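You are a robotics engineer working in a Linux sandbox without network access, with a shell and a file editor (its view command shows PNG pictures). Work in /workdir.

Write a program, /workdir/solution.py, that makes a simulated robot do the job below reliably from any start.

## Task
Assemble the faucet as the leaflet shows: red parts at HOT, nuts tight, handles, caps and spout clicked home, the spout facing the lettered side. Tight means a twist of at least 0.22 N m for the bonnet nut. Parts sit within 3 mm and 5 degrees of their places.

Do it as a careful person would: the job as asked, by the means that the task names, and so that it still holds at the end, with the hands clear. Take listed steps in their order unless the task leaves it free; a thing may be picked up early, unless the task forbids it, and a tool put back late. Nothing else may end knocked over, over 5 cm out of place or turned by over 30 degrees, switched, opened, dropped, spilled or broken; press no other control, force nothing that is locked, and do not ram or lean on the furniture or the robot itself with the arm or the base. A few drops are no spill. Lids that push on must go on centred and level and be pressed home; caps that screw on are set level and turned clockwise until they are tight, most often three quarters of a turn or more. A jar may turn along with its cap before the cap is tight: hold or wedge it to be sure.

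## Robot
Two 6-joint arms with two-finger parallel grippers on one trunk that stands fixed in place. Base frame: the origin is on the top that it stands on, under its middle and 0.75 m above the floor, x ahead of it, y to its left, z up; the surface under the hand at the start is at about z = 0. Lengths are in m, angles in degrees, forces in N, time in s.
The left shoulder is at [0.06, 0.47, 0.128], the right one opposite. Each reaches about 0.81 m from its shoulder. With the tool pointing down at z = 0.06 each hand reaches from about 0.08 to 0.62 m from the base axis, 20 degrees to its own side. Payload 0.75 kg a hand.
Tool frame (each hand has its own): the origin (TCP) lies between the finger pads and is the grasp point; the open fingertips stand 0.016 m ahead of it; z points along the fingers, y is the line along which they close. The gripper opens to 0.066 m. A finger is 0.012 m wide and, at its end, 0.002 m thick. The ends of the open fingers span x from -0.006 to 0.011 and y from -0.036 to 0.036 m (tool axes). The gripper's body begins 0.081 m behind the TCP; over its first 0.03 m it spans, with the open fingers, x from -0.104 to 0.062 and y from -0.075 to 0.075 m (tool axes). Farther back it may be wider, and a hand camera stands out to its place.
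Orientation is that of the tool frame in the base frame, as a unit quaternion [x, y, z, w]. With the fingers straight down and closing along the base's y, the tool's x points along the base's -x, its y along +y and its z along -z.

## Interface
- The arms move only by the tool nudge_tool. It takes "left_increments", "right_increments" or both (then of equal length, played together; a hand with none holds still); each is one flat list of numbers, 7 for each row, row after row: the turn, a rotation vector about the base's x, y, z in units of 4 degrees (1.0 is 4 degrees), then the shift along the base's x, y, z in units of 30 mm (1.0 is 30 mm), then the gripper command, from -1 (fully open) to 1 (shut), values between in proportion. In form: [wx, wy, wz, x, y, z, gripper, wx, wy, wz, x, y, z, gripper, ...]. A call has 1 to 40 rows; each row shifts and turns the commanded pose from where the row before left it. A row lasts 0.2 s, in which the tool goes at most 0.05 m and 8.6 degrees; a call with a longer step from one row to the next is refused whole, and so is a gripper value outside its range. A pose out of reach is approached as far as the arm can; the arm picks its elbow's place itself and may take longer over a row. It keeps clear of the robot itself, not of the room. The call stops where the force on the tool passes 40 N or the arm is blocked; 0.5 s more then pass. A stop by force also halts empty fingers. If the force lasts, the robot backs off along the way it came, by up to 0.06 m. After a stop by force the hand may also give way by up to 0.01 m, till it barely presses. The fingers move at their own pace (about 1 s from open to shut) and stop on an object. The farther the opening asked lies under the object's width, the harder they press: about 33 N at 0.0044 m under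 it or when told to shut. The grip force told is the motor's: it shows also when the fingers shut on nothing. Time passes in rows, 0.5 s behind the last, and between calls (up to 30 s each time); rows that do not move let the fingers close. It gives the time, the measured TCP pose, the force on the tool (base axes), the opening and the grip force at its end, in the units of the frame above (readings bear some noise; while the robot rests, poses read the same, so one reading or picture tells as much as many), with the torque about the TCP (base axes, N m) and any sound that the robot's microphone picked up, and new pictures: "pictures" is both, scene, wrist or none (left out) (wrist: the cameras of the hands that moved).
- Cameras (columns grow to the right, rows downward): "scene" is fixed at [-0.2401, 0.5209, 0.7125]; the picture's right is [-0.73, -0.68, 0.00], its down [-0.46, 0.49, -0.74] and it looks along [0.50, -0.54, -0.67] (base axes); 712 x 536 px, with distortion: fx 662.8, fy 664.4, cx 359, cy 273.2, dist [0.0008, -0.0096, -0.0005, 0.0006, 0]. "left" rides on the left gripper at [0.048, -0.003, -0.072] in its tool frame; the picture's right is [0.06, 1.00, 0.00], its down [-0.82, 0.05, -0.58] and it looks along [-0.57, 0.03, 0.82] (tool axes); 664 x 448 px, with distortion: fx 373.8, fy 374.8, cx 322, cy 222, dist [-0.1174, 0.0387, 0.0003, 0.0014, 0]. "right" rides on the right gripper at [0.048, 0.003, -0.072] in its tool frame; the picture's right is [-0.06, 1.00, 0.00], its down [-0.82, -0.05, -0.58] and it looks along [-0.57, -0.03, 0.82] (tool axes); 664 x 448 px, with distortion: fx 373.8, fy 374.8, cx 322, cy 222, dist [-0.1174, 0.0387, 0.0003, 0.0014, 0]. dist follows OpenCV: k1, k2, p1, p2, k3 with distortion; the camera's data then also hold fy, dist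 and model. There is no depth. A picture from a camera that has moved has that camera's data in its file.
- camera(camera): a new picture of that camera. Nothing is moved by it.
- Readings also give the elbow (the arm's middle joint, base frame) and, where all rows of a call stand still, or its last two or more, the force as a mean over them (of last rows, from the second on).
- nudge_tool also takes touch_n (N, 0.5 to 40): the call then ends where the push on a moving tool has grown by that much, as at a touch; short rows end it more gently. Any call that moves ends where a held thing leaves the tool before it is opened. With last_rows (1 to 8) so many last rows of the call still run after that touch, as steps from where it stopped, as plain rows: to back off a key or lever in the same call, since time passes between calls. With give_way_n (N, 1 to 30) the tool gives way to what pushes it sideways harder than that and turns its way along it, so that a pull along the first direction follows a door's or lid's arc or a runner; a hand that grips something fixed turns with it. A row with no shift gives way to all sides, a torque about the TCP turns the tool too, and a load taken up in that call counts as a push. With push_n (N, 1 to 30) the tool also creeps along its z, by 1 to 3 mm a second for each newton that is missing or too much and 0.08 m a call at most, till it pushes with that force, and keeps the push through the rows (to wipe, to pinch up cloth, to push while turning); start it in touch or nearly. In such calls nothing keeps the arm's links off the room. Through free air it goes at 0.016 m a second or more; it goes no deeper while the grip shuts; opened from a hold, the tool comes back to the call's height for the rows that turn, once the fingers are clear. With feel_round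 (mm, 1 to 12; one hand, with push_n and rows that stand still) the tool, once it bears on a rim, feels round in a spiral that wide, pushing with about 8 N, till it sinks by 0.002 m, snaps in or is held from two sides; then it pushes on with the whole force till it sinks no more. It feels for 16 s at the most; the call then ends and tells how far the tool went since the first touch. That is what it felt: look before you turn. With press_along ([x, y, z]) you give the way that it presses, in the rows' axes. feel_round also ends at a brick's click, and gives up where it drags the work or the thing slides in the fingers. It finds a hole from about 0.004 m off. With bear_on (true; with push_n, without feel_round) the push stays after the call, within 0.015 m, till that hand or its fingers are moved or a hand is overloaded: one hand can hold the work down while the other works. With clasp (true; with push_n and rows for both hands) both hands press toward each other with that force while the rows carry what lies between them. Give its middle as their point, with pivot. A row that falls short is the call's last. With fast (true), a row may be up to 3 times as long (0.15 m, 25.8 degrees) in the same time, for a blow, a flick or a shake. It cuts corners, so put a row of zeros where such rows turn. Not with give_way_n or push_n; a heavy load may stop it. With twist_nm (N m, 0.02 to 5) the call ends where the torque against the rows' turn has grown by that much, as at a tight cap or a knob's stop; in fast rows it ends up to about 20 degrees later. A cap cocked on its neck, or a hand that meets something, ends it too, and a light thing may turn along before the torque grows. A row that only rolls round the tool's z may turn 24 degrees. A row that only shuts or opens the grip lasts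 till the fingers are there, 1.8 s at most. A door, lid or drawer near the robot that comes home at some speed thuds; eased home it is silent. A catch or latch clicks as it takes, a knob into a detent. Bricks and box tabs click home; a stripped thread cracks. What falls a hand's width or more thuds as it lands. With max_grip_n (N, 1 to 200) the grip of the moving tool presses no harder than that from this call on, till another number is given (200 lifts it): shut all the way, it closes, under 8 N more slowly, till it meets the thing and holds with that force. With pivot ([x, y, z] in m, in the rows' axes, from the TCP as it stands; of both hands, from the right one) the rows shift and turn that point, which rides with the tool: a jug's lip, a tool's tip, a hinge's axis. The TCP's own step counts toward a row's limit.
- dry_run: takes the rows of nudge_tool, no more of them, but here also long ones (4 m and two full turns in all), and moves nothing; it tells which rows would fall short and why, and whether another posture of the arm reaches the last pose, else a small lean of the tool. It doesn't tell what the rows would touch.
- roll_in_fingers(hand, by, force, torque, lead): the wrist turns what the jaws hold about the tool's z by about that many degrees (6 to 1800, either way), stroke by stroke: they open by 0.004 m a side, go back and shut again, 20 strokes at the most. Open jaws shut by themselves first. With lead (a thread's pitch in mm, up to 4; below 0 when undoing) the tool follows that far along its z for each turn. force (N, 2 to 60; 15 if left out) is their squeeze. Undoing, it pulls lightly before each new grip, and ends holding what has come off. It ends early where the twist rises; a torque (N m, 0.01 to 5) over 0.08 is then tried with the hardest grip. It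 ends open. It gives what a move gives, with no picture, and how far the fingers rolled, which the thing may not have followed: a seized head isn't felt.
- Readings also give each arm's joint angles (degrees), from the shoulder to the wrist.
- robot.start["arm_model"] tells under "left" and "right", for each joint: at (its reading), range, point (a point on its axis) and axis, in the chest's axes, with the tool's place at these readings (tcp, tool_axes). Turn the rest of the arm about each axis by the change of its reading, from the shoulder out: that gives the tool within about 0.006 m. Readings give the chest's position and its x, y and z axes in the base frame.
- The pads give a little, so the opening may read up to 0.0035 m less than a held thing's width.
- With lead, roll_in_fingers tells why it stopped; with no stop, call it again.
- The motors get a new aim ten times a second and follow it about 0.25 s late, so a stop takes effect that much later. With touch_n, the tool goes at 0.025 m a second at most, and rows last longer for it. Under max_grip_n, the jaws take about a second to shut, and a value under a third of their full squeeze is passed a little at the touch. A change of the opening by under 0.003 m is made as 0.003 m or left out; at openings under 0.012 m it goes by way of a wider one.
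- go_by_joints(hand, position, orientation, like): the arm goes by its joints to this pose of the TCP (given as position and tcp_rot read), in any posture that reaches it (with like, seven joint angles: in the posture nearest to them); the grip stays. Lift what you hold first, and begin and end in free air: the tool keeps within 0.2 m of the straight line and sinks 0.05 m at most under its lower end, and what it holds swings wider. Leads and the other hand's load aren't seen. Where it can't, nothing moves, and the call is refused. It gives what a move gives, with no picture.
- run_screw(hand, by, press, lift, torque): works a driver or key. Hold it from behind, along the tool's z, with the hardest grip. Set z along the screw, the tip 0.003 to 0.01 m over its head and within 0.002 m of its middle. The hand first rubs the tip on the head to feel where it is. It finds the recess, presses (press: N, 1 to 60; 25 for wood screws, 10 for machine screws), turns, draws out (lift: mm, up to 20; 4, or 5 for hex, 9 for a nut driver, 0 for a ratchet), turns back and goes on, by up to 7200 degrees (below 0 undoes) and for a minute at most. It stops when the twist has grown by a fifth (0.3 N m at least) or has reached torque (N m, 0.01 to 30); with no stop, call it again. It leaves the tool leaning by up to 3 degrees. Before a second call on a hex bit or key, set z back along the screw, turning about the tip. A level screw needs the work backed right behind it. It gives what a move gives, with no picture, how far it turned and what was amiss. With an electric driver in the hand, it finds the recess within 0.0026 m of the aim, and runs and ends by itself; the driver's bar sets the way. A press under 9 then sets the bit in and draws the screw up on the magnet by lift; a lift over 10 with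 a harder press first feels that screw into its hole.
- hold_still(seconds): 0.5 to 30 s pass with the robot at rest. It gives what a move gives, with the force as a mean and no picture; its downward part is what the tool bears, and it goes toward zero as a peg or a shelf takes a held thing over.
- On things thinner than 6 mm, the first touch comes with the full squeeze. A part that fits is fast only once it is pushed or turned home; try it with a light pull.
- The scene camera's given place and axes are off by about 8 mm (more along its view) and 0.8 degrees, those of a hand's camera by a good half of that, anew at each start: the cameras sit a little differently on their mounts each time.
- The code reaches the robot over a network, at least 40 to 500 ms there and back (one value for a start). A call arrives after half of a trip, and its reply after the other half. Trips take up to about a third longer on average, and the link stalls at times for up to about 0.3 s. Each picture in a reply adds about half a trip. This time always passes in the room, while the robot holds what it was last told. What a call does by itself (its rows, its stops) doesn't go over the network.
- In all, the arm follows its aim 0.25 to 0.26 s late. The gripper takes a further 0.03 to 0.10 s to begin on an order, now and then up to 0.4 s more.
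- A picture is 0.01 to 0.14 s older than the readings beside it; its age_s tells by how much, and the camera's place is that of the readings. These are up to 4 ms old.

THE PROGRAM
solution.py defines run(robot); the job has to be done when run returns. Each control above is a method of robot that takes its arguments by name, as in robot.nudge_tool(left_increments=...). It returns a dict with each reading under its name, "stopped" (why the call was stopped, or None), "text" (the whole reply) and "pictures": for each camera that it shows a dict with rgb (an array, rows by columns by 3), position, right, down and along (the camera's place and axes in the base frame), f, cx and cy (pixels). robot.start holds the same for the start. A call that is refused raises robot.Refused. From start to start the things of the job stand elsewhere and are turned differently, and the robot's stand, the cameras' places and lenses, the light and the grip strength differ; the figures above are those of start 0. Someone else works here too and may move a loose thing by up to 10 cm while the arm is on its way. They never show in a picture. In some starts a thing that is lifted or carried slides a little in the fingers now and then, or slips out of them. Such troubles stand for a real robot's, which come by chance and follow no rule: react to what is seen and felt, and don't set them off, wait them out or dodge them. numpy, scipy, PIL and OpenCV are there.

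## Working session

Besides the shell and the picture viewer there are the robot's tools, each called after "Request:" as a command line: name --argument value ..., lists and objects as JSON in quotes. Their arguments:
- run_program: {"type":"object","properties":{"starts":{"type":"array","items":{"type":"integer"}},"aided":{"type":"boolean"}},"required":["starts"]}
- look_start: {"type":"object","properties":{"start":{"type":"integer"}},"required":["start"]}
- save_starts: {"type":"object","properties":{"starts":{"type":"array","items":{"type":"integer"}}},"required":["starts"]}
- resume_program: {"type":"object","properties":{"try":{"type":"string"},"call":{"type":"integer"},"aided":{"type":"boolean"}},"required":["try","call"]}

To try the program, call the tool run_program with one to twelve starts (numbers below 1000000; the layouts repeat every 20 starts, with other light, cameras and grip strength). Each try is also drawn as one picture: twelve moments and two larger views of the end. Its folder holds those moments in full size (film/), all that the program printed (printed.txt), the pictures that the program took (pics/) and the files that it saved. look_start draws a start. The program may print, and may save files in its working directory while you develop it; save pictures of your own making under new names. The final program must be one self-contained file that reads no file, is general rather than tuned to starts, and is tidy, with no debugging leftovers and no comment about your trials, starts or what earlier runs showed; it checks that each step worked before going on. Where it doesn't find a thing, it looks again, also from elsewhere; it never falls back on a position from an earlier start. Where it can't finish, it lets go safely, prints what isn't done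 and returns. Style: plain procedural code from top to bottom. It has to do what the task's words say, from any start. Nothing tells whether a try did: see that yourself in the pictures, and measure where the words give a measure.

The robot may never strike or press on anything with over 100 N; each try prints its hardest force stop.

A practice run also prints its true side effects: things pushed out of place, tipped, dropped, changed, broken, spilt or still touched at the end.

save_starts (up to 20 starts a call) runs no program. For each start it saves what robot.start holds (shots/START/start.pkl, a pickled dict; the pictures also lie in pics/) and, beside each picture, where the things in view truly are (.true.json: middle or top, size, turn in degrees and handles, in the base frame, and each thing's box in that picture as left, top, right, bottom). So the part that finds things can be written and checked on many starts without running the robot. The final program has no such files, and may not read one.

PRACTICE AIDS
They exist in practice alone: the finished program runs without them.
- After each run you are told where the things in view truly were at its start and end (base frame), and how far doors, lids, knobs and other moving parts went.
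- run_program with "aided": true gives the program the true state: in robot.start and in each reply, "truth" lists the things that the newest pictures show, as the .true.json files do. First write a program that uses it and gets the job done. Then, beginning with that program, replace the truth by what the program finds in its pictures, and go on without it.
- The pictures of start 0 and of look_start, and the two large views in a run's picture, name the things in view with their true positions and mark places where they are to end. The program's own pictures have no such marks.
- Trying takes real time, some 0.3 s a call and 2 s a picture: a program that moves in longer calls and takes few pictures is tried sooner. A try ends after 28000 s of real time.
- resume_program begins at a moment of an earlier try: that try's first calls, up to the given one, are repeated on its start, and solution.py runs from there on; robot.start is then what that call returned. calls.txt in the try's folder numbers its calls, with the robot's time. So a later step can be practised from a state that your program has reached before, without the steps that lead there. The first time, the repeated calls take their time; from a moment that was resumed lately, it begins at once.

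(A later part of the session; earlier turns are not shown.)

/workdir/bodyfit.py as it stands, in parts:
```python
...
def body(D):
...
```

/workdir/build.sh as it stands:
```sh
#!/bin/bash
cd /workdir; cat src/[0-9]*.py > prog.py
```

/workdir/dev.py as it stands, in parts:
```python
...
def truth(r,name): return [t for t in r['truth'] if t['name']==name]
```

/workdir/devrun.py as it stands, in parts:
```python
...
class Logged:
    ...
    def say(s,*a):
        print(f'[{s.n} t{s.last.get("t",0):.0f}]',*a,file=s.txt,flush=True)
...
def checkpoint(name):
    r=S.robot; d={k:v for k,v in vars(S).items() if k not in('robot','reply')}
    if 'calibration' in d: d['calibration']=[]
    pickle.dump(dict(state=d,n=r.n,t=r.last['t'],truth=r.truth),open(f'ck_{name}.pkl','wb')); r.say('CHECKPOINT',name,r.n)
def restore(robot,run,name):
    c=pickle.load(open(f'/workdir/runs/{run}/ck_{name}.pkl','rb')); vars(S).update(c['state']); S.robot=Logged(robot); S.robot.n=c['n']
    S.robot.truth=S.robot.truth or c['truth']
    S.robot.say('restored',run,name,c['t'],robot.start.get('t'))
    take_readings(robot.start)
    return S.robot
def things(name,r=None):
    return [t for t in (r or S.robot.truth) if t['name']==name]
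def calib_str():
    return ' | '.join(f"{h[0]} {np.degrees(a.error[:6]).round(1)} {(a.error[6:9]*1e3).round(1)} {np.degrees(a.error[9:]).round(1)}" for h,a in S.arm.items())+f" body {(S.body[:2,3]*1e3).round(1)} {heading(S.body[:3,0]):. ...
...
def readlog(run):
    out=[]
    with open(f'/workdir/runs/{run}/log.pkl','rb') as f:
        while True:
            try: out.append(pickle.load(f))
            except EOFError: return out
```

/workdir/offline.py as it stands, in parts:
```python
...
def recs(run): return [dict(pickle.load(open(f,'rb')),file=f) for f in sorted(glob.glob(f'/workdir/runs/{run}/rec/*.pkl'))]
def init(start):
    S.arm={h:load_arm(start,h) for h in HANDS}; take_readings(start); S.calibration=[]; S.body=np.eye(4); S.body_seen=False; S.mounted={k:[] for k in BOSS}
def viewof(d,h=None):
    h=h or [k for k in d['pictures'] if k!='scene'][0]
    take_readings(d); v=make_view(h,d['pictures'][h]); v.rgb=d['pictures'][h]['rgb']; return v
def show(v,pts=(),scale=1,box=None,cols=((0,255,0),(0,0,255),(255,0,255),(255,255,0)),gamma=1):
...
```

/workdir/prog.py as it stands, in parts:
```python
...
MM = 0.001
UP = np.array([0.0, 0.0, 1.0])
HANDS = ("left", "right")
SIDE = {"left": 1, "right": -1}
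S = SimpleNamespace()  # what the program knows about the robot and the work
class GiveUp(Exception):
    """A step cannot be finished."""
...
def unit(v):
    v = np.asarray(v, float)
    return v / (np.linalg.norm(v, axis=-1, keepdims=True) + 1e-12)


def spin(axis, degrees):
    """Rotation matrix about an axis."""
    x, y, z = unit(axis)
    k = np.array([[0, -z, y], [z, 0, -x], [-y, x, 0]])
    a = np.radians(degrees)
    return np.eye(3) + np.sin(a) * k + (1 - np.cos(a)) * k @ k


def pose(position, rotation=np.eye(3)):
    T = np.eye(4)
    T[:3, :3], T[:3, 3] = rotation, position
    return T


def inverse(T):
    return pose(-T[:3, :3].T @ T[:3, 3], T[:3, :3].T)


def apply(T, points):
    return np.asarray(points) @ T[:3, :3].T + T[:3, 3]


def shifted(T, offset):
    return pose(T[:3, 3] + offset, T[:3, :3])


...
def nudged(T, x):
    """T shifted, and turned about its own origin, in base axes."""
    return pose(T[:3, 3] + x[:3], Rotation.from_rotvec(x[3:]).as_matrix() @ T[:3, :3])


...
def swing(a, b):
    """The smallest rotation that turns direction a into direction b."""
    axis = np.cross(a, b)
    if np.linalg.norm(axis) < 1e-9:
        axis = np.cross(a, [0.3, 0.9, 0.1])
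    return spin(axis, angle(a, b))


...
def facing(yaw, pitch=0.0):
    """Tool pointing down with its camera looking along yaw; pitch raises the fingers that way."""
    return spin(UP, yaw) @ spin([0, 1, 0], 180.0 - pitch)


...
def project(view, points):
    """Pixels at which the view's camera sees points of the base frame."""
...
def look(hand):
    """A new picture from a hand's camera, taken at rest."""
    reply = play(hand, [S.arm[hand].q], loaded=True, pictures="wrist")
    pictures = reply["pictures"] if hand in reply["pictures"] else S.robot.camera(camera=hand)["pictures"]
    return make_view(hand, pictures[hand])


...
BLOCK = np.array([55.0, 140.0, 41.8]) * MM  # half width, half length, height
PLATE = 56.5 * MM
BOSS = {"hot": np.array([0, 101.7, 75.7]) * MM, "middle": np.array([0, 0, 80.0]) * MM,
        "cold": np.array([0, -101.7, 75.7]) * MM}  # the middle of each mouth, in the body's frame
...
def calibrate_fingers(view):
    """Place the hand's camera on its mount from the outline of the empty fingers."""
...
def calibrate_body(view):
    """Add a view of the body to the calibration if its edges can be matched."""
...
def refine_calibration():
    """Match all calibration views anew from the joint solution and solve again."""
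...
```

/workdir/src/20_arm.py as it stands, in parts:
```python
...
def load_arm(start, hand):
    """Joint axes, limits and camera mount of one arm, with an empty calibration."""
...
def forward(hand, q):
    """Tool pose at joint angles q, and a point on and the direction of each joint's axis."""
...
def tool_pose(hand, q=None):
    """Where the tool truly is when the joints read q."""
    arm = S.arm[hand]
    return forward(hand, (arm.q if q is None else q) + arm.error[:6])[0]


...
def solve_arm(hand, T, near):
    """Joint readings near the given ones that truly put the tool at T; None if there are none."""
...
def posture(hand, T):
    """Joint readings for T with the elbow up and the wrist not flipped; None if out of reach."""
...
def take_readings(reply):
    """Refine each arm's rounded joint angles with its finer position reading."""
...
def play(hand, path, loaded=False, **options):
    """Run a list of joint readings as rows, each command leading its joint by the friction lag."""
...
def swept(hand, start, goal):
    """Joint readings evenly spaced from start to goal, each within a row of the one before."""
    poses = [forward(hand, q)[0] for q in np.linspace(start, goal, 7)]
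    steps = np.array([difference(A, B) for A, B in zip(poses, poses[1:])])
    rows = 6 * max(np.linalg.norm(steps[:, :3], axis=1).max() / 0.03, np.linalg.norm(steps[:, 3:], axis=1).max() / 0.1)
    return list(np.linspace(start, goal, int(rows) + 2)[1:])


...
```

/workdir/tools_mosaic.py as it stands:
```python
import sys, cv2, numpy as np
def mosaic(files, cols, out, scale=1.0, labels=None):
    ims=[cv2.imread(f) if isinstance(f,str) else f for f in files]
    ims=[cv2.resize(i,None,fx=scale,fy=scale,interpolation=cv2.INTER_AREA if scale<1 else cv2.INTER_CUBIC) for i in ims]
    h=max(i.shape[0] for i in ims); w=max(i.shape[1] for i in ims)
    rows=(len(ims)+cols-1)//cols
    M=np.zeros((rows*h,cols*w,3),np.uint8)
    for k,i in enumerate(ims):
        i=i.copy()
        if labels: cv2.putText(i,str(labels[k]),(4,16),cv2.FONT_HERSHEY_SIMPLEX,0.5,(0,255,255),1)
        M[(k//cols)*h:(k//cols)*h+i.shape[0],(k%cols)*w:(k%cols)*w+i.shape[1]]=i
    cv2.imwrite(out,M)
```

View /workdir/tmp/a.png

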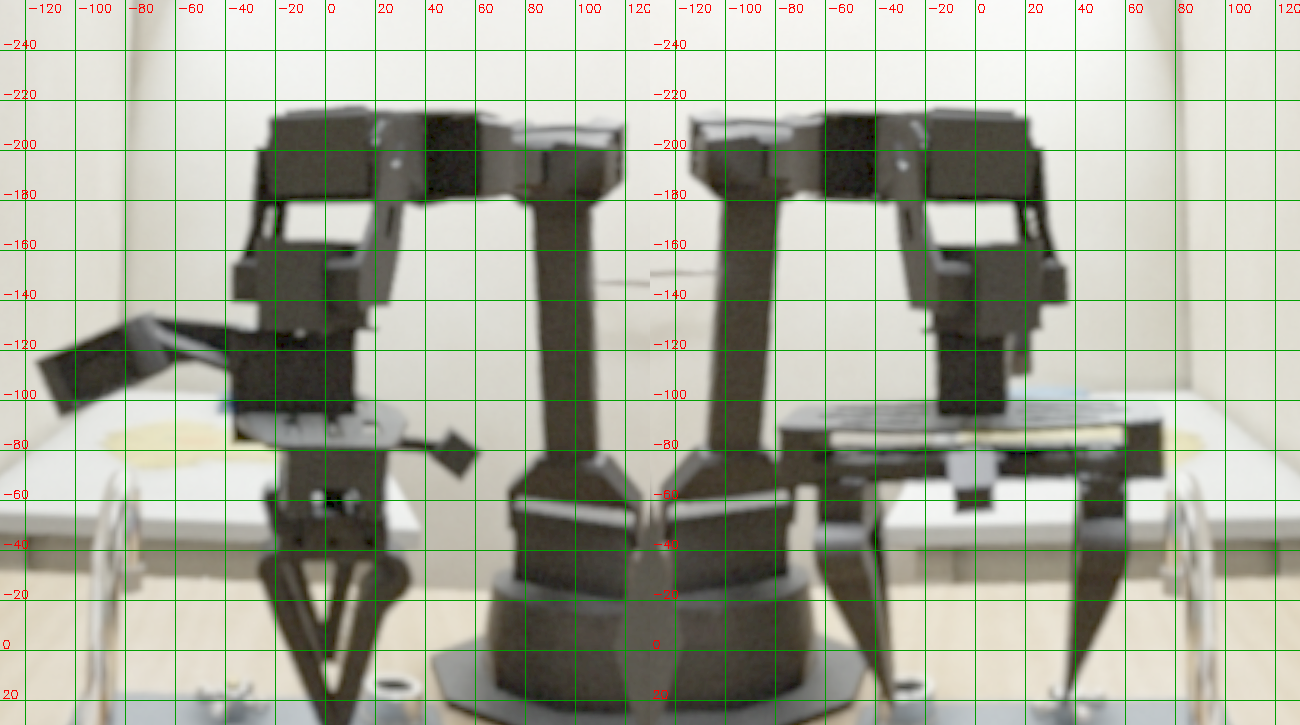

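```bash
cd /workdir
cat > tmp/t.py <<'EOF'
from offline import *
from devrun import readlog
def table(run):
    L=readlog(run); st=pickle.load(open(f'runs/{run}/rec/0000.pkl','rb')); init(st)
    cmd={h:forward(h,S.arm[h].q)[0] for h in HANDS}; qc={h:S.arm[h].q.copy() for h in HANDS}; out={h:[] for h in HANDS}
    for d in L[1:]:
        if 't' not in d: continue
        take_readings(d)
        for h in HANDS:
            rows=d['kw'].get(h+'_increments')
            if rows:
                for r in np.reshape(rows,(-1,7)):
                    cmd[h]=nudged(cmd[h],np.r_[r[3:6]*.03,np.radians(r[:3]*4)]); qc[h]=solve_arm(h,cmd[h],qc[h])
                out[h].append((d['n'],len(rows)//7,np.degrees(qc[h]),np.degrees(S.arm[h].q)))
    return out
o=table('005_start11')
for h in ('left',):
    p=None
    for n,k,c,q in o[h]:
        if p is not None and 24<n<84: print(n,k,'dc',(c-p[0]).round(2),'dq',(q-p[1]).round(2),'q-c',(q-c).round(2))
        p=(c,q)
EOF
python3 - < tmp/t.py | sed 's/  */ /g'
```

```text
25 15 dc [ 35.89 50.68 -42.17 -0.65 -8.37 -19.28] dq [ 35.26 48.3 -38.29 -0.18 -9.6 -19.77] q-c [-0.65 -1.49 2.84 0.92 -0.74 -0.19]
26 1 dc [ 0.26 -1.91 -0.33 -0.27 -0.11 0.35] dq [ 0.43 0.14 -0.84 -0.32 -0.2 0.08] q-c [-0.48 0.55 2.34 0.86 -0.82 -0.45]
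27 1 dc [-0.39 -1.22 0.66 0.4 0.58 0.28] dq [ 0.04 -0.94 0.16 0.01 0.22 0.28] q-c [-0.05 0.83 1.83 0.48 -1.18 -0.45]
28 1 dc [-0.21 -0.31 0.31 0.06 -0.57 0.01] dq [-0.19 -0.24 0.37 0.13 -0.11 0.11] q-c [-0.02 0.9 1.89 0.55 -0.72 -0.35]
29 1 dc [-0. -0.02 -0.71 -0.4 0.02 -0.32] dq [-0.05 -0.07 -0.82 -0.16 0.17 -0.02] q-c [-0.07 0.84 1.77 0.79 -0.56 -0.05]
30 1 dc [-0. -0.05 0.83 0.41 -0.2 -0.1 ] dq [-0.03 -0.02 0.58 0.04 -0.32 -0.02] q-c [-0.1 0.87 1.53 0.43 -0.69 0.02]
31 1 dc [ 0.37 -0.01 0.18 0.05 0.56 -0.1 ] dq [ 0.03 -0.01 0.06 0.49 0.36 -0.15] q-c [-0.44 0.88 1.41 0.86 -0.89 -0.03]
32 1 dc [ 0. -0. 0.12 -0.45 -0.56 0.29] dq [ 0.02 -0.02 -0. -0.29 0.17 0. ] q-c [-0.42 0.86 1.29 1.02 -0.16 -0.32]
33 5 dc [ 0.03 0.94 8.62 -0.16 -8.38 0.16] dq [ 0.21 0.01 8.39 -0.48 -8.77 -0.04] q-c [-0.24 -0.08 1.06 0.7 -0.54 -0.53]
34 1 dc [-0.4 -0.49 -0.78 0.4 0.7 0.1 ] dq [-0.25 0.01 -0.03 0.49 0.48 0.11] q-c [-0.1 0.42 1.82 0.79 -0.76 -0.52]
35 1 dc [ 0.4 -0.59 -0.47 -0.4 0.21 -0.02] dq [ 0.13 -0.04 -0.45 -0.22 0.3 0.07] q-c [-0.36 0.98 1.84 0.98 -0.67 -0.43]
36 1 dc [-0.4 -0.02 0.43 0.4 -0.58 -0.28] dq [-0.13 -0.04 -0.13 0.09 -0.02 -0.06] q-c [-0.1 0.96 1.27 0.67 -0.12 -0.21]
37 1 dc [ 0.4 -0.02 0.33 0. -0.1 -0. ] dq [ 0.13 -0.01 0.39 0.04 -0.49 -0.02] q-c [-0.36 0.97 1.33 0.71 -0.5 -0.22]
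38 1 dc [-0.4 0.04 -0.76 -0.4 0.58 -0.02] dq [-0.12 -0.03 0.02 -0.2 0.14 -0.1 ] q-c [-0.08 0.9 2.11 0.91 -0.95 -0.31]
39 1 dc [ 0. 0.41 -0.22 0.39 0.26 0.29] dq [-0.03 -0.04 -0.39 0.05 0.46 0.18] q-c [-0.11 0.46 1.94 0.56 -0.75 -0.42]
40 1 dc [ 0.39 0.66 0.84 0.08 -0.62 -0.3 ] dq [ 0.17 -0.01 0.08 0.02 -0.1 0.01] q-c [-0.33 -0.21 1.18 0.49 -0.24 -0.12]
41 2 dc [-0.4 1.06 -9.27 0.07 8.56 -0.17] dq [-0.16 0.06 -8.3 0.4 7.89 -0.03] q-c [-0.09 -1.2 2.15 0.82 -0.91 0.03]
42 19 dc [ 1.57 -6.46 9. -0.67 -2.03 106.09] dq [ 2.13 -3.43 6.68 -2.59 -0.89 105.95] q-c [ 0.46 1.83 -0.16 -1.09 0.23 -0.11]
43 1 dc [-1.03 -3. 5.36 2.29 -4.34 -0.37] dq [-0.91 -3.03 5.22 2.1 -3.81 0.14] q-c [ 0.59 1.81 -0.3 -1.29 0.77 0.41]
44 1 dc [-0.12 0.01 0.1 0.2 -0.52 -0.49] dq [-0.07 -0.07 0.22 0.1 -0.49 -0.04] q-c [ 0.64 1.73 -0.18 -1.38 0.8 0.86]
45 1 dc [-0.05 0.95 -0.67 0.09 -0.01 -0.45] dq [-0.01 -0.07 0.11 -0. -0.08 -0.51] q-c [ 0.67 0.71 0.59 -1.47 0.72 0.8 ]
46 1 dc [ 0.01 0.89 -0.16 0.06 0.42 0.32] dq [-0.1 0.02 -0.08 0.48 -0.15 -0.1 ] q-c [ 0.57 -0.17 0.68 -1.05 0.15 0.38]
47 1 dc [ 0.37 0.16 -0.14 -0.41 0.19 0.17] dq [ 0.13 -0. -0.01 -0.31 -0.04 0.11] q-c [ 0.33 -0.33 0.81 -0.95 -0.08 0.33]
48 1 dc [-0.4 0.16 -0.12 -0.1 0.23 0.06] dq [-0.14 0.08 -0.24 -0.07 0.48 0.01] q-c [ 0.59 -0.4 0.69 -0.92 0.16 0.28]
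49 1 dc [ 0.4 0.06 0.73 -0. -0.57 0.03] dq [ 0.34 0.1 -0.18 -0.27 -0.18 0.26] q-c [ 0.53 -0.36 -0.22 -1.19 0.56 0.5 ]
50 5 dc [-0.4 0.58 6.95 0.39 -7.3 -0.45] dq [-0.33 0.4 7.08 0.38 -7.12 -0.21] q-c [ 0.6 -0.55 -0.08 -1.2 0.75 0.74]
51 1 dc [ 0.4 0.28 -0.7 -0.39 -0.12 -0.01] dq [ 0.17 0.29 0.08 -0.32 -0.33 0.02] q-c [ 0.38 -0.54 0.7 -1.13 0.53 0.77]
52 1 dc [-0.4 0.01 -0.42 0.4 0.56 0.02] dq [-0.19 0.03 -0.1 0.39 0.09 -0.18] q-c [ 0.58 -0.52 1.02 -1.13 0.05 0.57]
53 1 dc [ 0.4 0. -0.32 -0.4 0.13 0.26] dq [ 0.15 0.08 -0.69 -0.31 0.58 0.1 ] q-c [ 0.33 -0.44 0.66 -1.04 0.5 0.41]
54 2 dc [-0.4 -2.35 -6.86 0.41 7.31 0.2 ] dq [-0.01 -0.07 -7.27 -0.01 7.39 -0. ] q-c [ 0.72 1.84 0.25 -1.46 0.58 0.21]
55 8 dc [ -2.02 5.27 -6.64 1.04 4.39 -46.34] dq [ -2.45 2.09 -4.64 2.01 2.68 -46.33] q-c [ 0.29 -1.34 2.24 -0.48 -1.13 0.22]
56 1 dc [ 0.75 -1.32 1.2 -1.89 -1.39 0.35] dq [ 0.5 0.04 -0.16 -1.68 -0.4 0.25] q-c [ 0.03 0.02 0.88 -0.27 -0.14 0.12]
57 1 dc [ 0.26 -0.62 1.36 -0.22 -0.98 0.18] dq [ 0.23 -0.01 1.45 -0.24 -1.3 -0.03] q-c [ 0.01 0.63 0.96 -0.3 -0.46 -0.09]
58 1 dc [ 0. -0.16 -0.73 -0. 0.57 0.23] dq [ 0.02 -0.01 -0.59 -0.04 0.79 0.13] q-c [ 0.03 0.78 1.1 -0.34 -0.24 -0.19]
59 5 dc [ 0.03 1.91 8.02 0.39 -8.06 0.03] dq [ 0.17 0.09 8.24 0.08 -8.7 0.36] q-c [ 0.17 -1.05 1.32 -0.65 -0.87 0.15]
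60 1 dc [-0.4 0.17 -0.87 0. 0.92 -0.29] dq [-0.08 -0.01 -0.06 0.02 0.56 0.02] q-c [ 0.49 -1.23 2.12 -0.63 -1.23 0.46]
61 1 dc [-0.09 0.18 -0.8 0. 0.36 -0.29] dq [-0.19 0.22 -0.85 -0.01 0.64 -0.13] q-c [ 0.4 -1.2 2.08 -0.64 -0.95 0.63]
62 1 dc [ 0.4 -0.47 0.64 0.01 -0.57 -0.18] dq [ 0.16 0.04 -0.14 -0.03 -0.3 -0.19] q-c [ 0.16 -0.69 1.3 -0.68 -0.69 0.62]
63 1 dc [-0.4 -0.76 0.18 0. 0.01 0. ] dq [-0.11 0.03 0.01 0.03 0.1 -0.16] q-c [ 0.45 0.09 1.13 -0.65 -0.6 0.45]
64 1 dc [ 0.4 -0.65 0.2 0. -0.1 0.3 ] dq [ 0.09 -0. 0.31 0.07 -0.18 -0.02] q-c [ 0.14 0.74 1.25 -0.58 -0.68 0.14]
65 1 dc [-0.37 -0.09 -0.74 -0.39 0.57 0.2 ] dq [-0.17 -0.06 -0.01 -0.19 0.55 0.1 ] q-c [ 0.35 0.77 1.98 -0.38 -0.71 0.03]
66 1 dc [ 0.38 -0.05 -0.1 0.4 -0.56 0.11] dq [-0.01 -0.02 -0.1 0.22 -0.68 0.03] q-c [-0.04 0.79 1.98 -0.56 -0.83 -0.06]
67 3 dc [ 0.14 -0.14 -7.44 -0.4 8.12 0.15] dq [ 0.3 -0.14 -7.69 -0.26 7.93 0.45] q-c [ 0.13 0.79 1.73 -0.43 -1.02 0.25]
68 12 dc [ -1.64 3.17 -2.71 0.83 2.16 -66.42] dq [ -1.86 1.51 -2.96 1.87 2.81 -66.57] q-c [-0.1 -0.87 1.48 0.62 -0.37 0.1 ]
69 1 dc [ 0.62 -1.96 2.76 -1.77 -2.76 0.29] dq [ 0.24 0.16 1.88 -1.12 -2.41 -0.29] q-c [-0.48 1.25 0.6 1.27 -0.02 -0.48]
70 1 dc [ 0.39 -1.3 0.68 -0.67 -0.24 0.51] dq [ 0.46 -1.05 0.58 -0.67 -0.31 0.25] q-c [-0.41 1.5 0.5 1.26 -0.09 -0.74]
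71 1 dc [-0.4 -0.28 0.12 -0. 0.41 0.26] dq [-0.07 -0.23 0.19 -0.23 0.21 0.32] q-c [-0.09 1.55 0.56 1.04 -0.29 -0.68]
72 1 dc [-0. -0.06 -0. 0.4 -0.4 -0.29] dq [-0.01 -0.04 0. 0.12 0.07 0.1 ] q-c [-0.09 1.57 0.57 0.76 0.18 -0.29]
73 1 dc [-0. 0.01 -0.4 0.13 -0.23 -0.15] dq [-0.09 -0.03 -0.29 0.22 -0.04 -0.09] q-c [-0.19 1.52 0.68 0.85 0.37 -0.23]
74 1 dc [ 0.4 -0.02 0.42 -0.4 -0.21 -0.07] dq [ 0.04 -0.18 0.31 -0.12 -0.64 -0.09] q-c [-0.54 1.36 0.57 1.13 -0.06 -0.25]
75 1 dc [ 0.06 1.64 -0.47 0.01 0.53 -0.01] dq [ 0.26 -0.05 0.07 -0.3 0.31 -0.08] q-c [-0.34 -0.32 1.11 0.82 -0.29 -0.32]
76 5 dc [-0.39 0.31 8.07 0.38 -8. 0.44] dq [-0.26 0.13 7.42 0.42 -7.41 0.07] q-c [-0.21 -0.51 0.46 0.86 0.3 -0.69]
77 1 dc [ 0.4 0.45 -0.69 -0.4 0.56 -0.02] dq [ 0.18 0. 0.07 -0.37 0. 0.21] q-c [-0.42 -0.95 1.22 0.89 -0.25 -0.47]
78 1 dc [-0.4 0.44 -0.56 0.4 0.14 -0.26] dq [-0.03 0.41 -0.26 -0. 0.03 -0.01] q-c [-0.05 -0.99 1.52 0.48 -0.37 -0.22]
79 1 dc [-0.09 0.01 -0.31 0.27 0.12 -0.15] dq [-0.18 0.1 -0.39 0.47 0.39 -0.16] q-c [-0.14 -0.9 1.44 0.67 -0.1 -0.23]
80 1 dc [ 0.4 -0.52 0.71 -0.4 -0.57 -0. ] dq [ 0.13 0.02 -0.08 -0.21 -0.3 -0.2 ] q-c [-0.41 -0.35 0.65 0.86 0.16 -0.43]
81 1 dc [-0.39 -0.69 0.15 -0.01 0.01 0.31] dq [-0.16 0.02 -0.02 -0.01 0.1 -0.02] q-c [-0.17 0.36 0.48 0.86 0.25 -0.76]
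82 1 dc [ 0.4 -0.62 0.18 -0.01 -0.06 0.23] dq [-0. -0.04 0.07 0.05 -0.24 0.22] q-c [-0.57 0.95 0.37 0.92 0.07 -0.78]
83 1 dc [ 0.11 -0.07 0.12 0. 0.57 -0.01] dq [ 0.24 -0. 0.7 -0.08 -0.01 0.17] q-c [-0.43 1.01 0.96 0.83 -0.5 -0.59]
```

```bash
cd /workdir; python3 - <<'EOF'
from offline import *
st=pickle.load(open('runs/005_start0/rec/0000.pkl','rb')); init(st)
for h in HANDS:
    T,p,a=forward(h,S.arm[h].q); print(h,np.degrees(S.arm[h].q),st[h+'_elbow']); print((p*1000).round(0)); print(a.round(2)); print(np.degrees(S.arm[h].limits).T)
R=[d for d in recs('005_start0') if d['tag']=='grip']
ims=[R[0]['pictures']['scene']['rgb'][...,::-1]]
R=[d for d in recs('005_start11') if d['tag']=='grip']
ims+=[R[0]['pictures']['scene']['rgb'][...,::-1]]
cv2.imwrite('tmp/a.png',np.hstack(ims))
EOF
```

```text
left [ 49.02  -1.    78.48   0.05 103.19  49.04] [0.0949, 0.4289, 0.4288]
[[ 60. 470.  80.]
 [ 60. 470. 128.]
 [ 95. 429. 429.]
 [224. 282. 472.]
 [288. 208. 494.]
 [287. 209. 389.]]
[[ 0.    0.   -1.  ]
 [ 0.75  0.66  0.  ]
 [ 0.75  0.66 -0.  ]
 [-0.64  0.74 -0.22]
 [ 0.76  0.66 -0.  ]
 [ 0.01 -0.01  1.  ]]
[[-175. -104.    2. -175. -105. -175.]
 [ 175.   70.  178.  175.  126.  175.]]
right [ 52.1   20.02  56.1    0.05 104.58  51.88] [0.1572, -0.345, 0.3901]
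[[  60. -470.   80.]
 [  60. -470.  128.]
 [ 157. -345.  390.]
 [ 277. -192.  438.]
 [ 336. -115.  462.]
 [ 335. -116.  357.]]
[[ 0.    0.    1.  ]
 [-0.79  0.61  0.  ]
 [-0.79  0.61 -0.  ]
 [ 0.6   0.77  0.24]
 [-0.79  0.61  0.  ]
 [-0.01 -0.01 -1.  ]]
[[-175. -104.    2. -175. -105. -175.]
 [ 175.   70.  178.  175.  126.  175.]]
```

View /workdir/tmp/a.png

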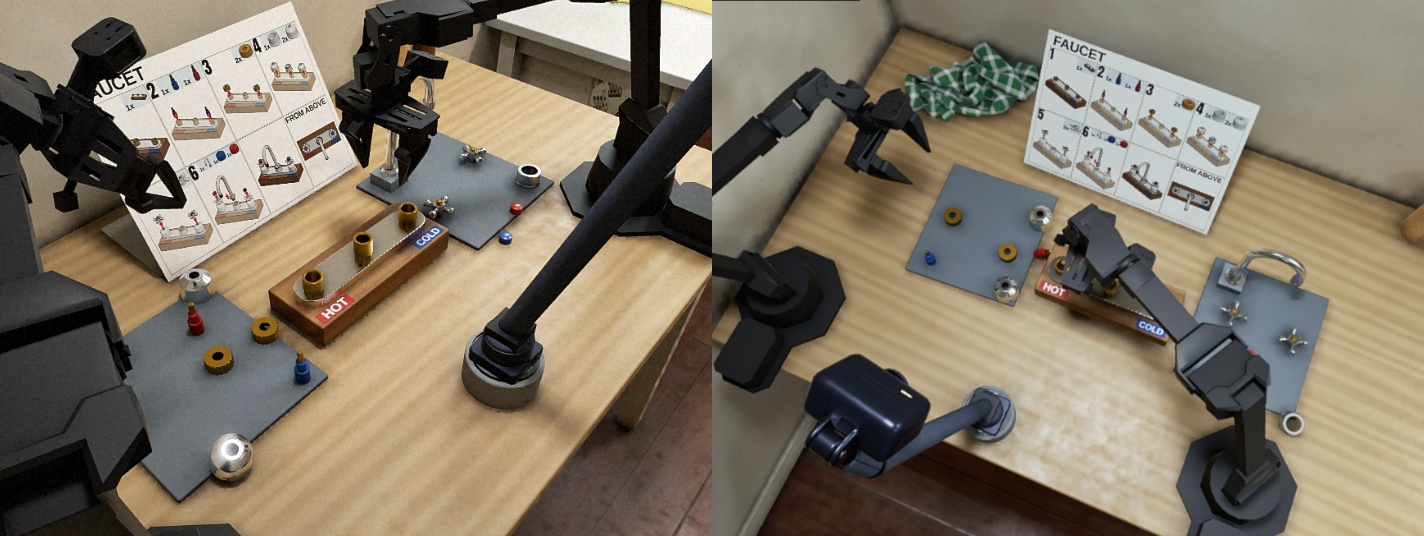

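```bash
cd /workdir; rm src/50_calib.py; cat > src/45_parts.py <<'EOF'
# ---------------------------------------------------------------- the parts

# Each part's frame has its origin in the middle of its foot and z along its axis. Sizes are in mm.
STACKS = {"valve": [(10, 0, 24), (7, 24, 36), (4, 36, 54)], "nut": [(19, 0, 16)], "bell": [(24.5, 0, 35)],
          "sleeve": [(21, 0, 24)], "handle": [(28, 0, 26)], "cap": [(10.5, 0, 14)], "spout": [(25, 0, 30)]}


def spout_line():
    a = np.radians(np.arange(0, 181, 30))
    return np.r_[[[0, 0, 0]], np.c_[51 - 51 * np.cos(a), 0 * a, 131 + 51 * np.sin(a)], [[102, 0, 105]]] * MM


def new_part(kind, T, colour=None):
    return SimpleNamespace(kind=kind, colour=colour, pose=T, boss=None, hand=None)


EOF
cat > src/50_paths.py <<'EOF'
# ---------------------------------------------------------------- clearance and routes

FINGER_BALLS = np.array([[-2, 1, 13, 3], [7, 1, 13, 3], [-3, 3, 4, 4], [3, 3, 4, 4], [9, 3, 4, 4], [-6, 6, -7, 7],
                         [11, 6, -7, 7], [-10, 11, -22, 10], [14, 11, -22, 10], [-13, 16, -40, 13],
                         [16, 16, -40, 13], [1, 16, -58, 18]]) * MM  # x, y beyond the pad, z, radius
PALM_BALLS = np.array([[x, y, -82, 19] for x in (-13, 9) for y in (-61, -37, -12, 12, 37, 61)]
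                      + [[x, y, z, 21] for x, z in ((-97, -112), (-75, -118)) for y in (-9, 9)]
                      + [[50, 0, -78, 15], [-45, 0, -115, 24], [-12, 0, -112, 28], [0, 0, -150, 40],
                         [0, 0, -195, 38]]) * MM


def solid(T, half, corner=0.0):
    """A box with these half sizes whose upright corners are rounded."""
    return np.r_[T[:3, :3].ravel(), T[:3, 3], half, corner]


def rod(a, b, radius):
    a, b = np.asarray(a, float), np.asarray(b, float)
    return solid(pose((a + b) / 2, swing(UP, b - a)), [radius, radius, np.linalg.norm(b - a) / 2], radius)


def gaps(solids, balls):
    """Distance of each ball from the nearest solid."""
    R, corner = solids[:, :9].reshape(-1, 3, 3), solids[:, 15]
    local = np.abs(balls[:, :3] @ R - solids[:, None, 9:12] @ R) - solids[:, None, 12:15]
    x, y, z = local[..., 0] + corner[:, None], local[..., 1] + corner[:, None], local[..., 2]
    flat = np.hypot(np.maximum(x, 0), np.maximum(y, 0)) + np.minimum(np.maximum(x, y), 0) - corner[:, None]
    return (np.hypot(np.maximum(flat, 0), np.maximum(z, 0)) + np.minimum(np.maximum(flat, z), 0)).min(0) - balls[:, 3]


def part_solids(part):
    solids = [rod(*apply(part.pose, np.outer([low, high], UP) * MM), radius * MM) for radius, low, high in STACKS[part.kind]]
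    if part.kind == "spout":
        line = apply(part.pose, spout_line())
        solids += [rod(a, b, 11 * MM) for a, b in zip(line, line[1:])]
    return solids


def part_balls(kind):
    if kind == "spout":
        line = spout_line()
        return np.array([[*p, 0.015] for a, b in zip(line, line[1:]) for p in np.linspace(a, b, 5)])
    return np.array([[0, 0, (low + high) / 2, np.hypot(radius, (high - low) / 2)] for radius, low, high in STACKS[kind]]) * MM


def obstacles(hand=None, without=()):
    """Solids for all that stands on the table, and for the other arm if a hand is named."""
    solids = [solid(S.body @ pose(BLOCK[2] / 2 * UP), BLOCK * [1, 1, 0.5]),
              solid(S.body @ pose(PLATE / 2 * UP), [0.029, 0.132, PLATE / 2], 0.027),
              rod([0, 0, 0], [0, 0, 0.09], 0.05), rod([0, 0, 0], [0, 0, 0.6], 0.03)]
    solids += [rod(*apply(S.body, [mouth * [1, 1, 0], mouth]), 0.0145) for mouth in BOSS.values()]
    for name, arm in S.arm.items():
        foot = arm.points[0] * [1, 1, 0]
        solids += [rod(foot, foot + 0.02 * UP, 0.105), rod(foot, foot + 0.15 * UP, 0.07)]
        if hand not in (None, name):
            T, joints, _ = forward(name, arm.q + arm.error[:6])
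            solids += [rod(joints[1], joints[2], 0.05), rod(joints[2], joints[4], 0.05),
                       solid(T @ pose([-0.025, 0, -0.11]), [0.095, 0.08, 0.13], 0.04)]
    for part in S.parts:
        if part.hand is None and not any(part is other for other in without):
            solids += part_solids(part)
    return np.array(solids + S.scenery)


def hand_balls(opening):
    fingers = FINGER_BALLS + [0, opening / 2, 0, 0]
    return np.r_[fingers, fingers * [1, -1, 1, 1], PALM_BALLS]


def moved_balls(T, balls):
    return np.c_[apply(T, balls[:, :3]), balls[:, 3]]


def elbow_room(hand, q):
    """How much farther the elbow may lean out behind its shoulder, where a wall may be."""
    arm = S.arm[hand]
    return 0.075 - SIDE[hand] * (forward(hand, q)[1][2, 1] - arm.points[1, 1])


def clearance(hand, path, solids):
    """The least distance of the arm, and of what it holds, from the solids and the table along a path."""
    arm = S.arm[hand]
    own = hand_balls(max(arm.width, 0.0))
    if arm.held is not None:
        own = np.r_[own, moved_balls(arm.grip, part_balls(arm.held.kind))]
    least = np.inf
    for q in path:
        T, joints, _ = forward(hand, q + arm.error[:6])
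        balls = np.r_[moved_balls(T, own), np.c_[np.linspace(joints[2], joints[4], 7), [0.045] * 7]]
        least = min(least, gaps(solids, balls).min(), (balls[:, 2] - balls[:, 3]).min() - 0.008, elbow_room(hand, q) + 0.02)
    return least


def raised(hand, q, height):
    """Joint readings with the tool lifted to this height, drawn in as far as the reach requires."""
    T = tool_pose(hand, q)
    if height < T[2, 3] + 0.01:
        return q
    T = shifted(T, (height - T[2, 3]) * UP)
    out = T[:3, 3] - 0.2 * T[:3, 2] - S.arm[hand].points[1]
    excess = np.hypot(*out[:2]) - np.sqrt(max(0.585 ** 2 - out[2] ** 2, 0.01))
    high = posture(hand, shifted(T, -max(excess, 0.0) * unit(out * [1, 1, 0])))
    return q if high is None or np.abs(high - q).max() > np.pi / 2 else high


def route(hand, goal):
    """A path of joint readings to the goal that keeps clear of everything; None if there is none."""
    arm, solids = S.arm[hand], obstacles(hand)
    wanted = min(0.025, clearance(hand, [arm.q, goal], solids) - 0.002)
    best, most = None, min(wanted, 0.006) - 1e-6
    for height in (0.0, 0.1, 0.14, 0.18, 0.22, 0.26, 0.3):
        first, last = raised(hand, arm.q, height), raised(hand, goal, height)
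        for stops in ([first, last], [first, rest_posture(hand), last])[:1 + (height > 0.25)]:
            path = []
            for a, b in zip([arm.q] + stops, stops + [goal]):
                if np.abs(a - b).max() > 1e-6:
                    path += swept(hand, a, b) + [b]
            room = clearance(hand, path, solids)
            if room >= wanted:
                return path[:-1]
            if room > most:
                best, most = path[:-1], room
    return best


def travel(hand, T, **options):
    """Bring the tool to T through free air."""
    goal = posture(hand, T)
    path = None if goal is None else route(hand, goal)
    if path is None:
        raise GiveUp("the %s arm has no free way" % hand)
    reply = play(hand, path, **options) if path else S.reply
    if path and reply["stopped"]:
        raise GiveUp("the %s arm was stopped: %s" % (hand, reply["stopped"]))
    return reply


def rest_pose(hand):
    return pose([0.33, 0.35 * SIDE[hand], 0.3], facing(0))


def rest_posture(hand):
    return posture(hand, rest_pose(hand))


def park(hand):
    if np.linalg.norm(tool_pose(hand)[:3, 3] - rest_pose(hand)[:3, 3]) > 0.04:
        travel(hand, rest_pose(hand))


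def view_pose(hand, target, yaw, pitch, distance, off=20.0):
    """Tool pose from which the camera sees the target that far away, off degrees from the fingers' line."""
    R = facing(yaw, pitch)
    return pose(target - R @ (S.arm[hand].mount[:3, 3] + distance * spin([0, -1, 0], off)[:, 2]), R)


def free_posture(hand, T, solids, room=0.02):
    """Joint readings for T if the arm has that much room there, else None."""
    q = posture(hand, T)
    return q if q is not None and clearance(hand, [q], solids) >= room else None


EOF
cat > src/55_calib.py <<'EOF'
# ---------------------------------------------------------------- getting to know the robot and the table

def calibrate():
    """Find the body and work out each arm's joint offsets and camera mount from views of it."""
    for hand in HANDS:
        park(hand)
    for hand in HANDS:
        calibrate_fingers(look(hand))
        for x, y in ((0.25, 0.07), (0.33, 0.07), (0.18, 0.07), (0.25, 0.2), (0.35, 0.2)):
            T = view_pose(hand, np.array([x, y * SIDE[hand], 0.04]), 0, 0, 0.29, 14)
            if posture(hand, T) is not None:
                travel(hand, T)
                if calibrate_body(look(hand)):
                    break
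        else:
            raise GiveUp("the %s camera does not find the faucet body" % hand)
        S.scenery = [solid(S.body @ pose([x, y, 0.1]), half) for x, y, half in (
            (0, 0.4, [0.4, 0.2, 0.1]), (0, -0.4, [0.4, 0.2, 0.1]), (0.38, 0, [0.2, 0.4, 0.17]))]
        for yaw, pitch, distance in ((-60, -15, 0.21), (-35, 15, 0.18), (35, 15, 0.18), (60, -15, 0.21), (-140, 0, 0.2)):
            for along, lean in ((0.07, 0), (0.1, 0), (0.1, 10), (0.1, -10)):
                T = view_pose(hand, apply(S.body, [-0.01, along * SIDE[hand], 0.05]), yaw * SIDE[hand], pitch + lean, distance)
                if free_posture(hand, T, obstacles(hand), 0.01) is not None:
                    travel(hand, T)
                    calibrate_body(look(hand))
                    break
        park(hand)
    refine_calibration()


def begin(robot):
    S.robot = robot
    S.arm = {hand: load_arm(robot.start, hand) for hand in HANDS}
    S.calibration, S.body, S.body_seen, S.mounted = [], pose([0.3, 0, 0]), False, {name: [] for name in BOSS}
    S.parts, S.scenery = [], [solid(pose([0.5, 0, 0.1]), [0.4, 0.7, 0.1])]
    take_readings(robot.start)


EOF
./build.sh
cat >> devrun.py <<'EOF'
KIND={'hot valve':('valve','red'),'cold valve':('valve','blue'),'bonnet nut':('nut',None),'bell cover':('bell',None),'spout sleeve':('sleeve',None),'cross handle':('handle',None),'hot index cap':('cap','red'),'cold index cap':('cap','blue'),'gooseneck spout':('spout',None)}
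def gauge(truth):
    """transform taking true base coords to calibrated coords, from the body"""
    b=things('faucet body',truth)[0]; return S.body@inverse(pose([*b['centre'][:2],0],spin(UP,b['yaw']+90)))
def truth_parts(truth,G=np.eye(4)):
    out=[]
    for t in truth:
        if t['name'] in KIND and 'size' in t:
            k,c=KIND[t['name']]; c0=np.array(t['centre'])
            if k=='spout':
                R=spin(UP,t['yaw']-90); T=pose(c0-R@[0.0465,0,0.095],R)
            else:
                R=spin(UP,t['yaw'])@spin([0,1,0],t['tilt']); T=pose(c0-R[:,2]*t['size'][2]/2,R)
            p=new_part(k,G@T,c); p.truth=t; p.centre=apply(G,c0); out.append(p)
    return out
def truth_leaflet(truth):
    L=things('faucet leaflet',truth)
    if not L: return [solid(S.body@pose([0.38,0,0.1]),[0.2,0.33,0.17])]
    L=L[0]; F=pose([*L['centre'][:2],0],spin(UP,L['yaw']+90))@pose([-0.0965,0,0],spin([0,1,0],17))
    return [solid(F@pose([0.05,0,0.14]),[0.05,0.21,0.14])]
EOF
cat > solution.py <<'EOF'
import sys; sys.path.insert(0,'/workdir')
from devrun import *
def run(robot):
    r=Logged(robot); begin(r); T0=list(r.truth); rng=np.random.default_rng(0)
    calibrate(); r.say(calib_str(), len(S.calibration)); checkpoint('cal')
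    S.parts=truth_parts(T0); S.scenery=truth_leaflet(T0)
    for hand in HANDS:
        for part in S.parts:
            if part.centre[1]*SIDE[hand]<S.body[1,3]*SIDE[hand]: continue
            n=0; r.tag=part.truth['name']
            for k in range(200):
                big=part.kind=='spout'
                T=view_pose(hand,part.centre,rng.uniform(-180,180),[50,40,10][n%3]+rng.uniform(-10,10),rng.uniform(.115,.15)+0.1*big,25)
                q=free_posture(hand,T,obstacles(hand),0.02)
                if q is None or abs(q[3])>1.2 or route(hand,q) is None: continue
                travel(hand,T); look(hand); n+=1
                if n==(6 if big else 3): break
        park(hand)
EOF
```

```text
(no output)
```

Request:
run_program --starts '[0,6]' --aided true

```text
start 0: the program ran to its end; ended at 323 s after 107 calls; force stops 0; side effects: none; picture: runs/006_start0/film.png
truly, at the start (base frame, m): faucet body middle [0.26, -0.02, 0.04], turned -90.0 degrees; hot valve middle [0.354, 0.219, 0.035], turned -68.0 degrees; bell cover middle [0.415, 0.171, 0.026], turned -165.0 degrees; cold valve middle [0.185, 0.178, 0.035], turned 103.0 degrees; bell cover middle [0.158, 0.317, 0.024], turned -9.0 degrees; spout sleeve middle [0.206, -0.391, 0.02], turned -83.0 degrees; bonnet nut middle [0.279, 0.159, 0.016], turned 32.0 degrees; cross handle middle [0.268, -0.214, 0.021], turned 102.0 degrees; hot index cap middle [0.174, -0.305, 0.015], turned -168.0 degrees; bonnet nut middle [0.285, 0.235, 0.016], turned -23.0 degrees; cross handle middle [0.319, -0.381, 0.021], turned -112.0 degrees; cold index cap middle [0.15, -0.238, 0.007], turned 45.0 degrees; gooseneck spout middle [0.388, -0.277, 0.104], turned 1.0 degrees; faucet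 valve board middle [0.295, 0.27, 0.004], turned -90.0 degrees; faucet leaflet middle [0.565, -0.023, 0.133], turned -90.0 degrees; faucet trim board middle [0.298, -0.304, 0.015], turned -89.0 degrees
truly, at the end (base frame, m): faucet body middle [0.26, -0.02, 0.04], turned -90.0 degrees; hot valve middle [0.354, 0.219, 0.035], turned -68.0 degrees; bell cover middle [0.415, 0.171, 0.026], turned -165.0 degrees; cold valve middle [0.185, 0.178, 0.035], turned 103.0 degrees; bell cover middle [0.158, 0.317, 0.024], turned -9.0 degrees; spout sleeve middle [0.206, -0.391, 0.02], turned -83.0 degrees; bonnet nut middle [0.279, 0.159, 0.016], turned 32.0 degrees; cross handle middle [0.268, -0.214, 0.021], turned 102.0 degrees; hot index cap middle [0.174, -0.305, 0.015], turned -168.0 degrees; bonnet nut middle [0.285, 0.235, 0.016], turned -23.0 degrees; cross handle middle [0.319, -0.381, 0.021], turned -112.0 degrees; cold index cap middle [0.15, -0.238, 0.007], turned 45.0 degrees; gooseneck spout middle [0.388, -0.277, 0.104], turned 1.0 degrees; faucet trim board middle [0.298, -0.304, 0.015], turned -89.0 degrees; faucet valve board middle [0.295, 0.27, 0.004], turned -90.0 degrees; checked towel middle [0.591, 0.454, 0.019], its own corners [[0.552, 0.556, 0.001], [0.498, 0.461, 0.001], [0.669, 0.401, 0.01], [0.672, 0.435, 0.001]], 22% lying open

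start 6: the program ran to its end; ended at 378 s after 113 calls; force stops 0; side effects: none; picture: runs/006_start6/film.png
truly, at the start (base frame, m): faucet body middle [0.321, 0.036, 0.04], turned -89.0 degrees; hot valve middle [0.329, 0.414, 0.035], turned 99.0 degrees; bell cover middle [0.439, 0.446, 0.026], turned -114.0 degrees; cold valve middle [0.416, 0.331, 0.035], turned -164.0 degrees; bell cover middle [0.245, 0.389, 0.026], turned -49.0 degrees; spout sleeve middle [0.289, -0.39, 0.02], turned 112.0 degrees; bonnet nut middle [0.309, 0.236, 0.016], turned 91.0 degrees; cross handle middle [0.356, -0.216, 0.021], turned -93.0 degrees; hot index cap middle [0.196, -0.225, 0.007], turned -20.0 degrees; bonnet nut middle [0.333, 0.291, 0.016], turned 83.0 degrees; cross handle middle [0.352, -0.311, 0.021], turned -93.0 degrees; cold index cap middle [0.284, -0.206, 0.015], turned 131.0 degrees; gooseneck spout middle [0.444, -0.266, 0.104], turned -3.0 degrees; faucet valve board middle [0.344, 0.33, 0.004], turned -88.0 degrees; faucet trim board middle [0.353, -0.286, 0.015], turned -93.0 degrees; faucet leaflet middle [0.601, 0.031, 0.133], turned -90.0 degrees
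truly, at the end (base frame, m): faucet body middle [0.321, 0.036, 0.04], turned -89.0 degrees; hot valve middle [0.329, 0.414, 0.035], turned 99.0 degrees; bell cover middle [0.439, 0.446, 0.026], turned -114.0 degrees; cold valve middle [0.416, 0.331, 0.035], turned -164.0 degrees; bell cover middle [0.245, 0.389, 0.026], turned -49.0 degrees; spout sleeve middle [0.289, -0.39, 0.02], turned 112.0 degrees; bonnet nut middle [0.309, 0.236, 0.016], turned 91.0 degrees; cross handle middle [0.356, -0.216, 0.021], turned -93.0 degrees; hot index cap middle [0.196, -0.225, 0.007], turned -20.0 degrees; bonnet nut middle [0.333, 0.291, 0.016], turned 83.0 degrees; cross handle middle [0.352, -0.311, 0.021], turned -93.0 degrees; cold index cap middle [0.284, -0.206, 0.015], turned 131.0 degrees; gooseneck spout middle [0.444, -0.266, 0.104], turned -3.0 degrees; faucet valve board middle [0.344, 0.33, 0.004], turned -88.0 degrees; faucet trim board middle [0.353, -0.286, 0.015], turned -93.0 degrees; checked towel middle [0.641, 0.504, 0.019], its own corners [[0.602, 0.606, 0.001], [0.549, 0.511, 0.001], [0.719, 0.451, 0.01], [0.722, 0.485, 0.001]], 22% lying open
```

```bash
cd /workdir; cat >> offline.py <<'EOF'
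from devrun import truth_parts, things, readlog, KIND
def loadrun(run):
    R=recs(run); init(R[0]); S.parts=[]; S.scenery=[]
    return R
def view(d,h=None):
    for k in HANDS: S.arm[k].error=d['errors'][k].copy()
    S.body=d['body']
    v=viewof(d,h); v.n=d['n']; v.tag=d['tag']; return v
def crop(v,c,size,out=260,pts=(),gamma=.8):
    px=project(v,c); dist=np.linalg.norm(c-v.camera[:3,3]); r=max(8,int(size/dist*374/2))
    return cv2.resize(show(v,pts,out/(2*r),(px[0],px[1],r),gamma=gamma),(out,out))
EOF
cat > tmp/t.py <<'EOF'
from offline import *
ims=[];lab=[]
for run in ('006_start0','006_start6'):
    R=loadrun(run); parts=truth_parts(R[0]['truth'])
    for d in R:
        if not d['tag'] or 'spout' in d['tag'] and 'goose' in d['tag']: continue
        v=view(d); c=[p for p in parts if p.truth['name']==d['tag']]
        p=min(c,key=lambda p:np.linalg.norm(project(v,p.centre)-[330,157]))
        ims.append((p.kind,crop(v,p.centre,max(p.truth['size'])*1.5,200),f"{run[-1]}:{d['n']}"))
ims.sort(key=lambda x:x[0]); print(len(ims))
mosaic([i[1] for i in ims],9,'tmp/a.png',1,[i[2] for i in ims])
EOF
python3 - < tmp/t.py
```

```text
57
```

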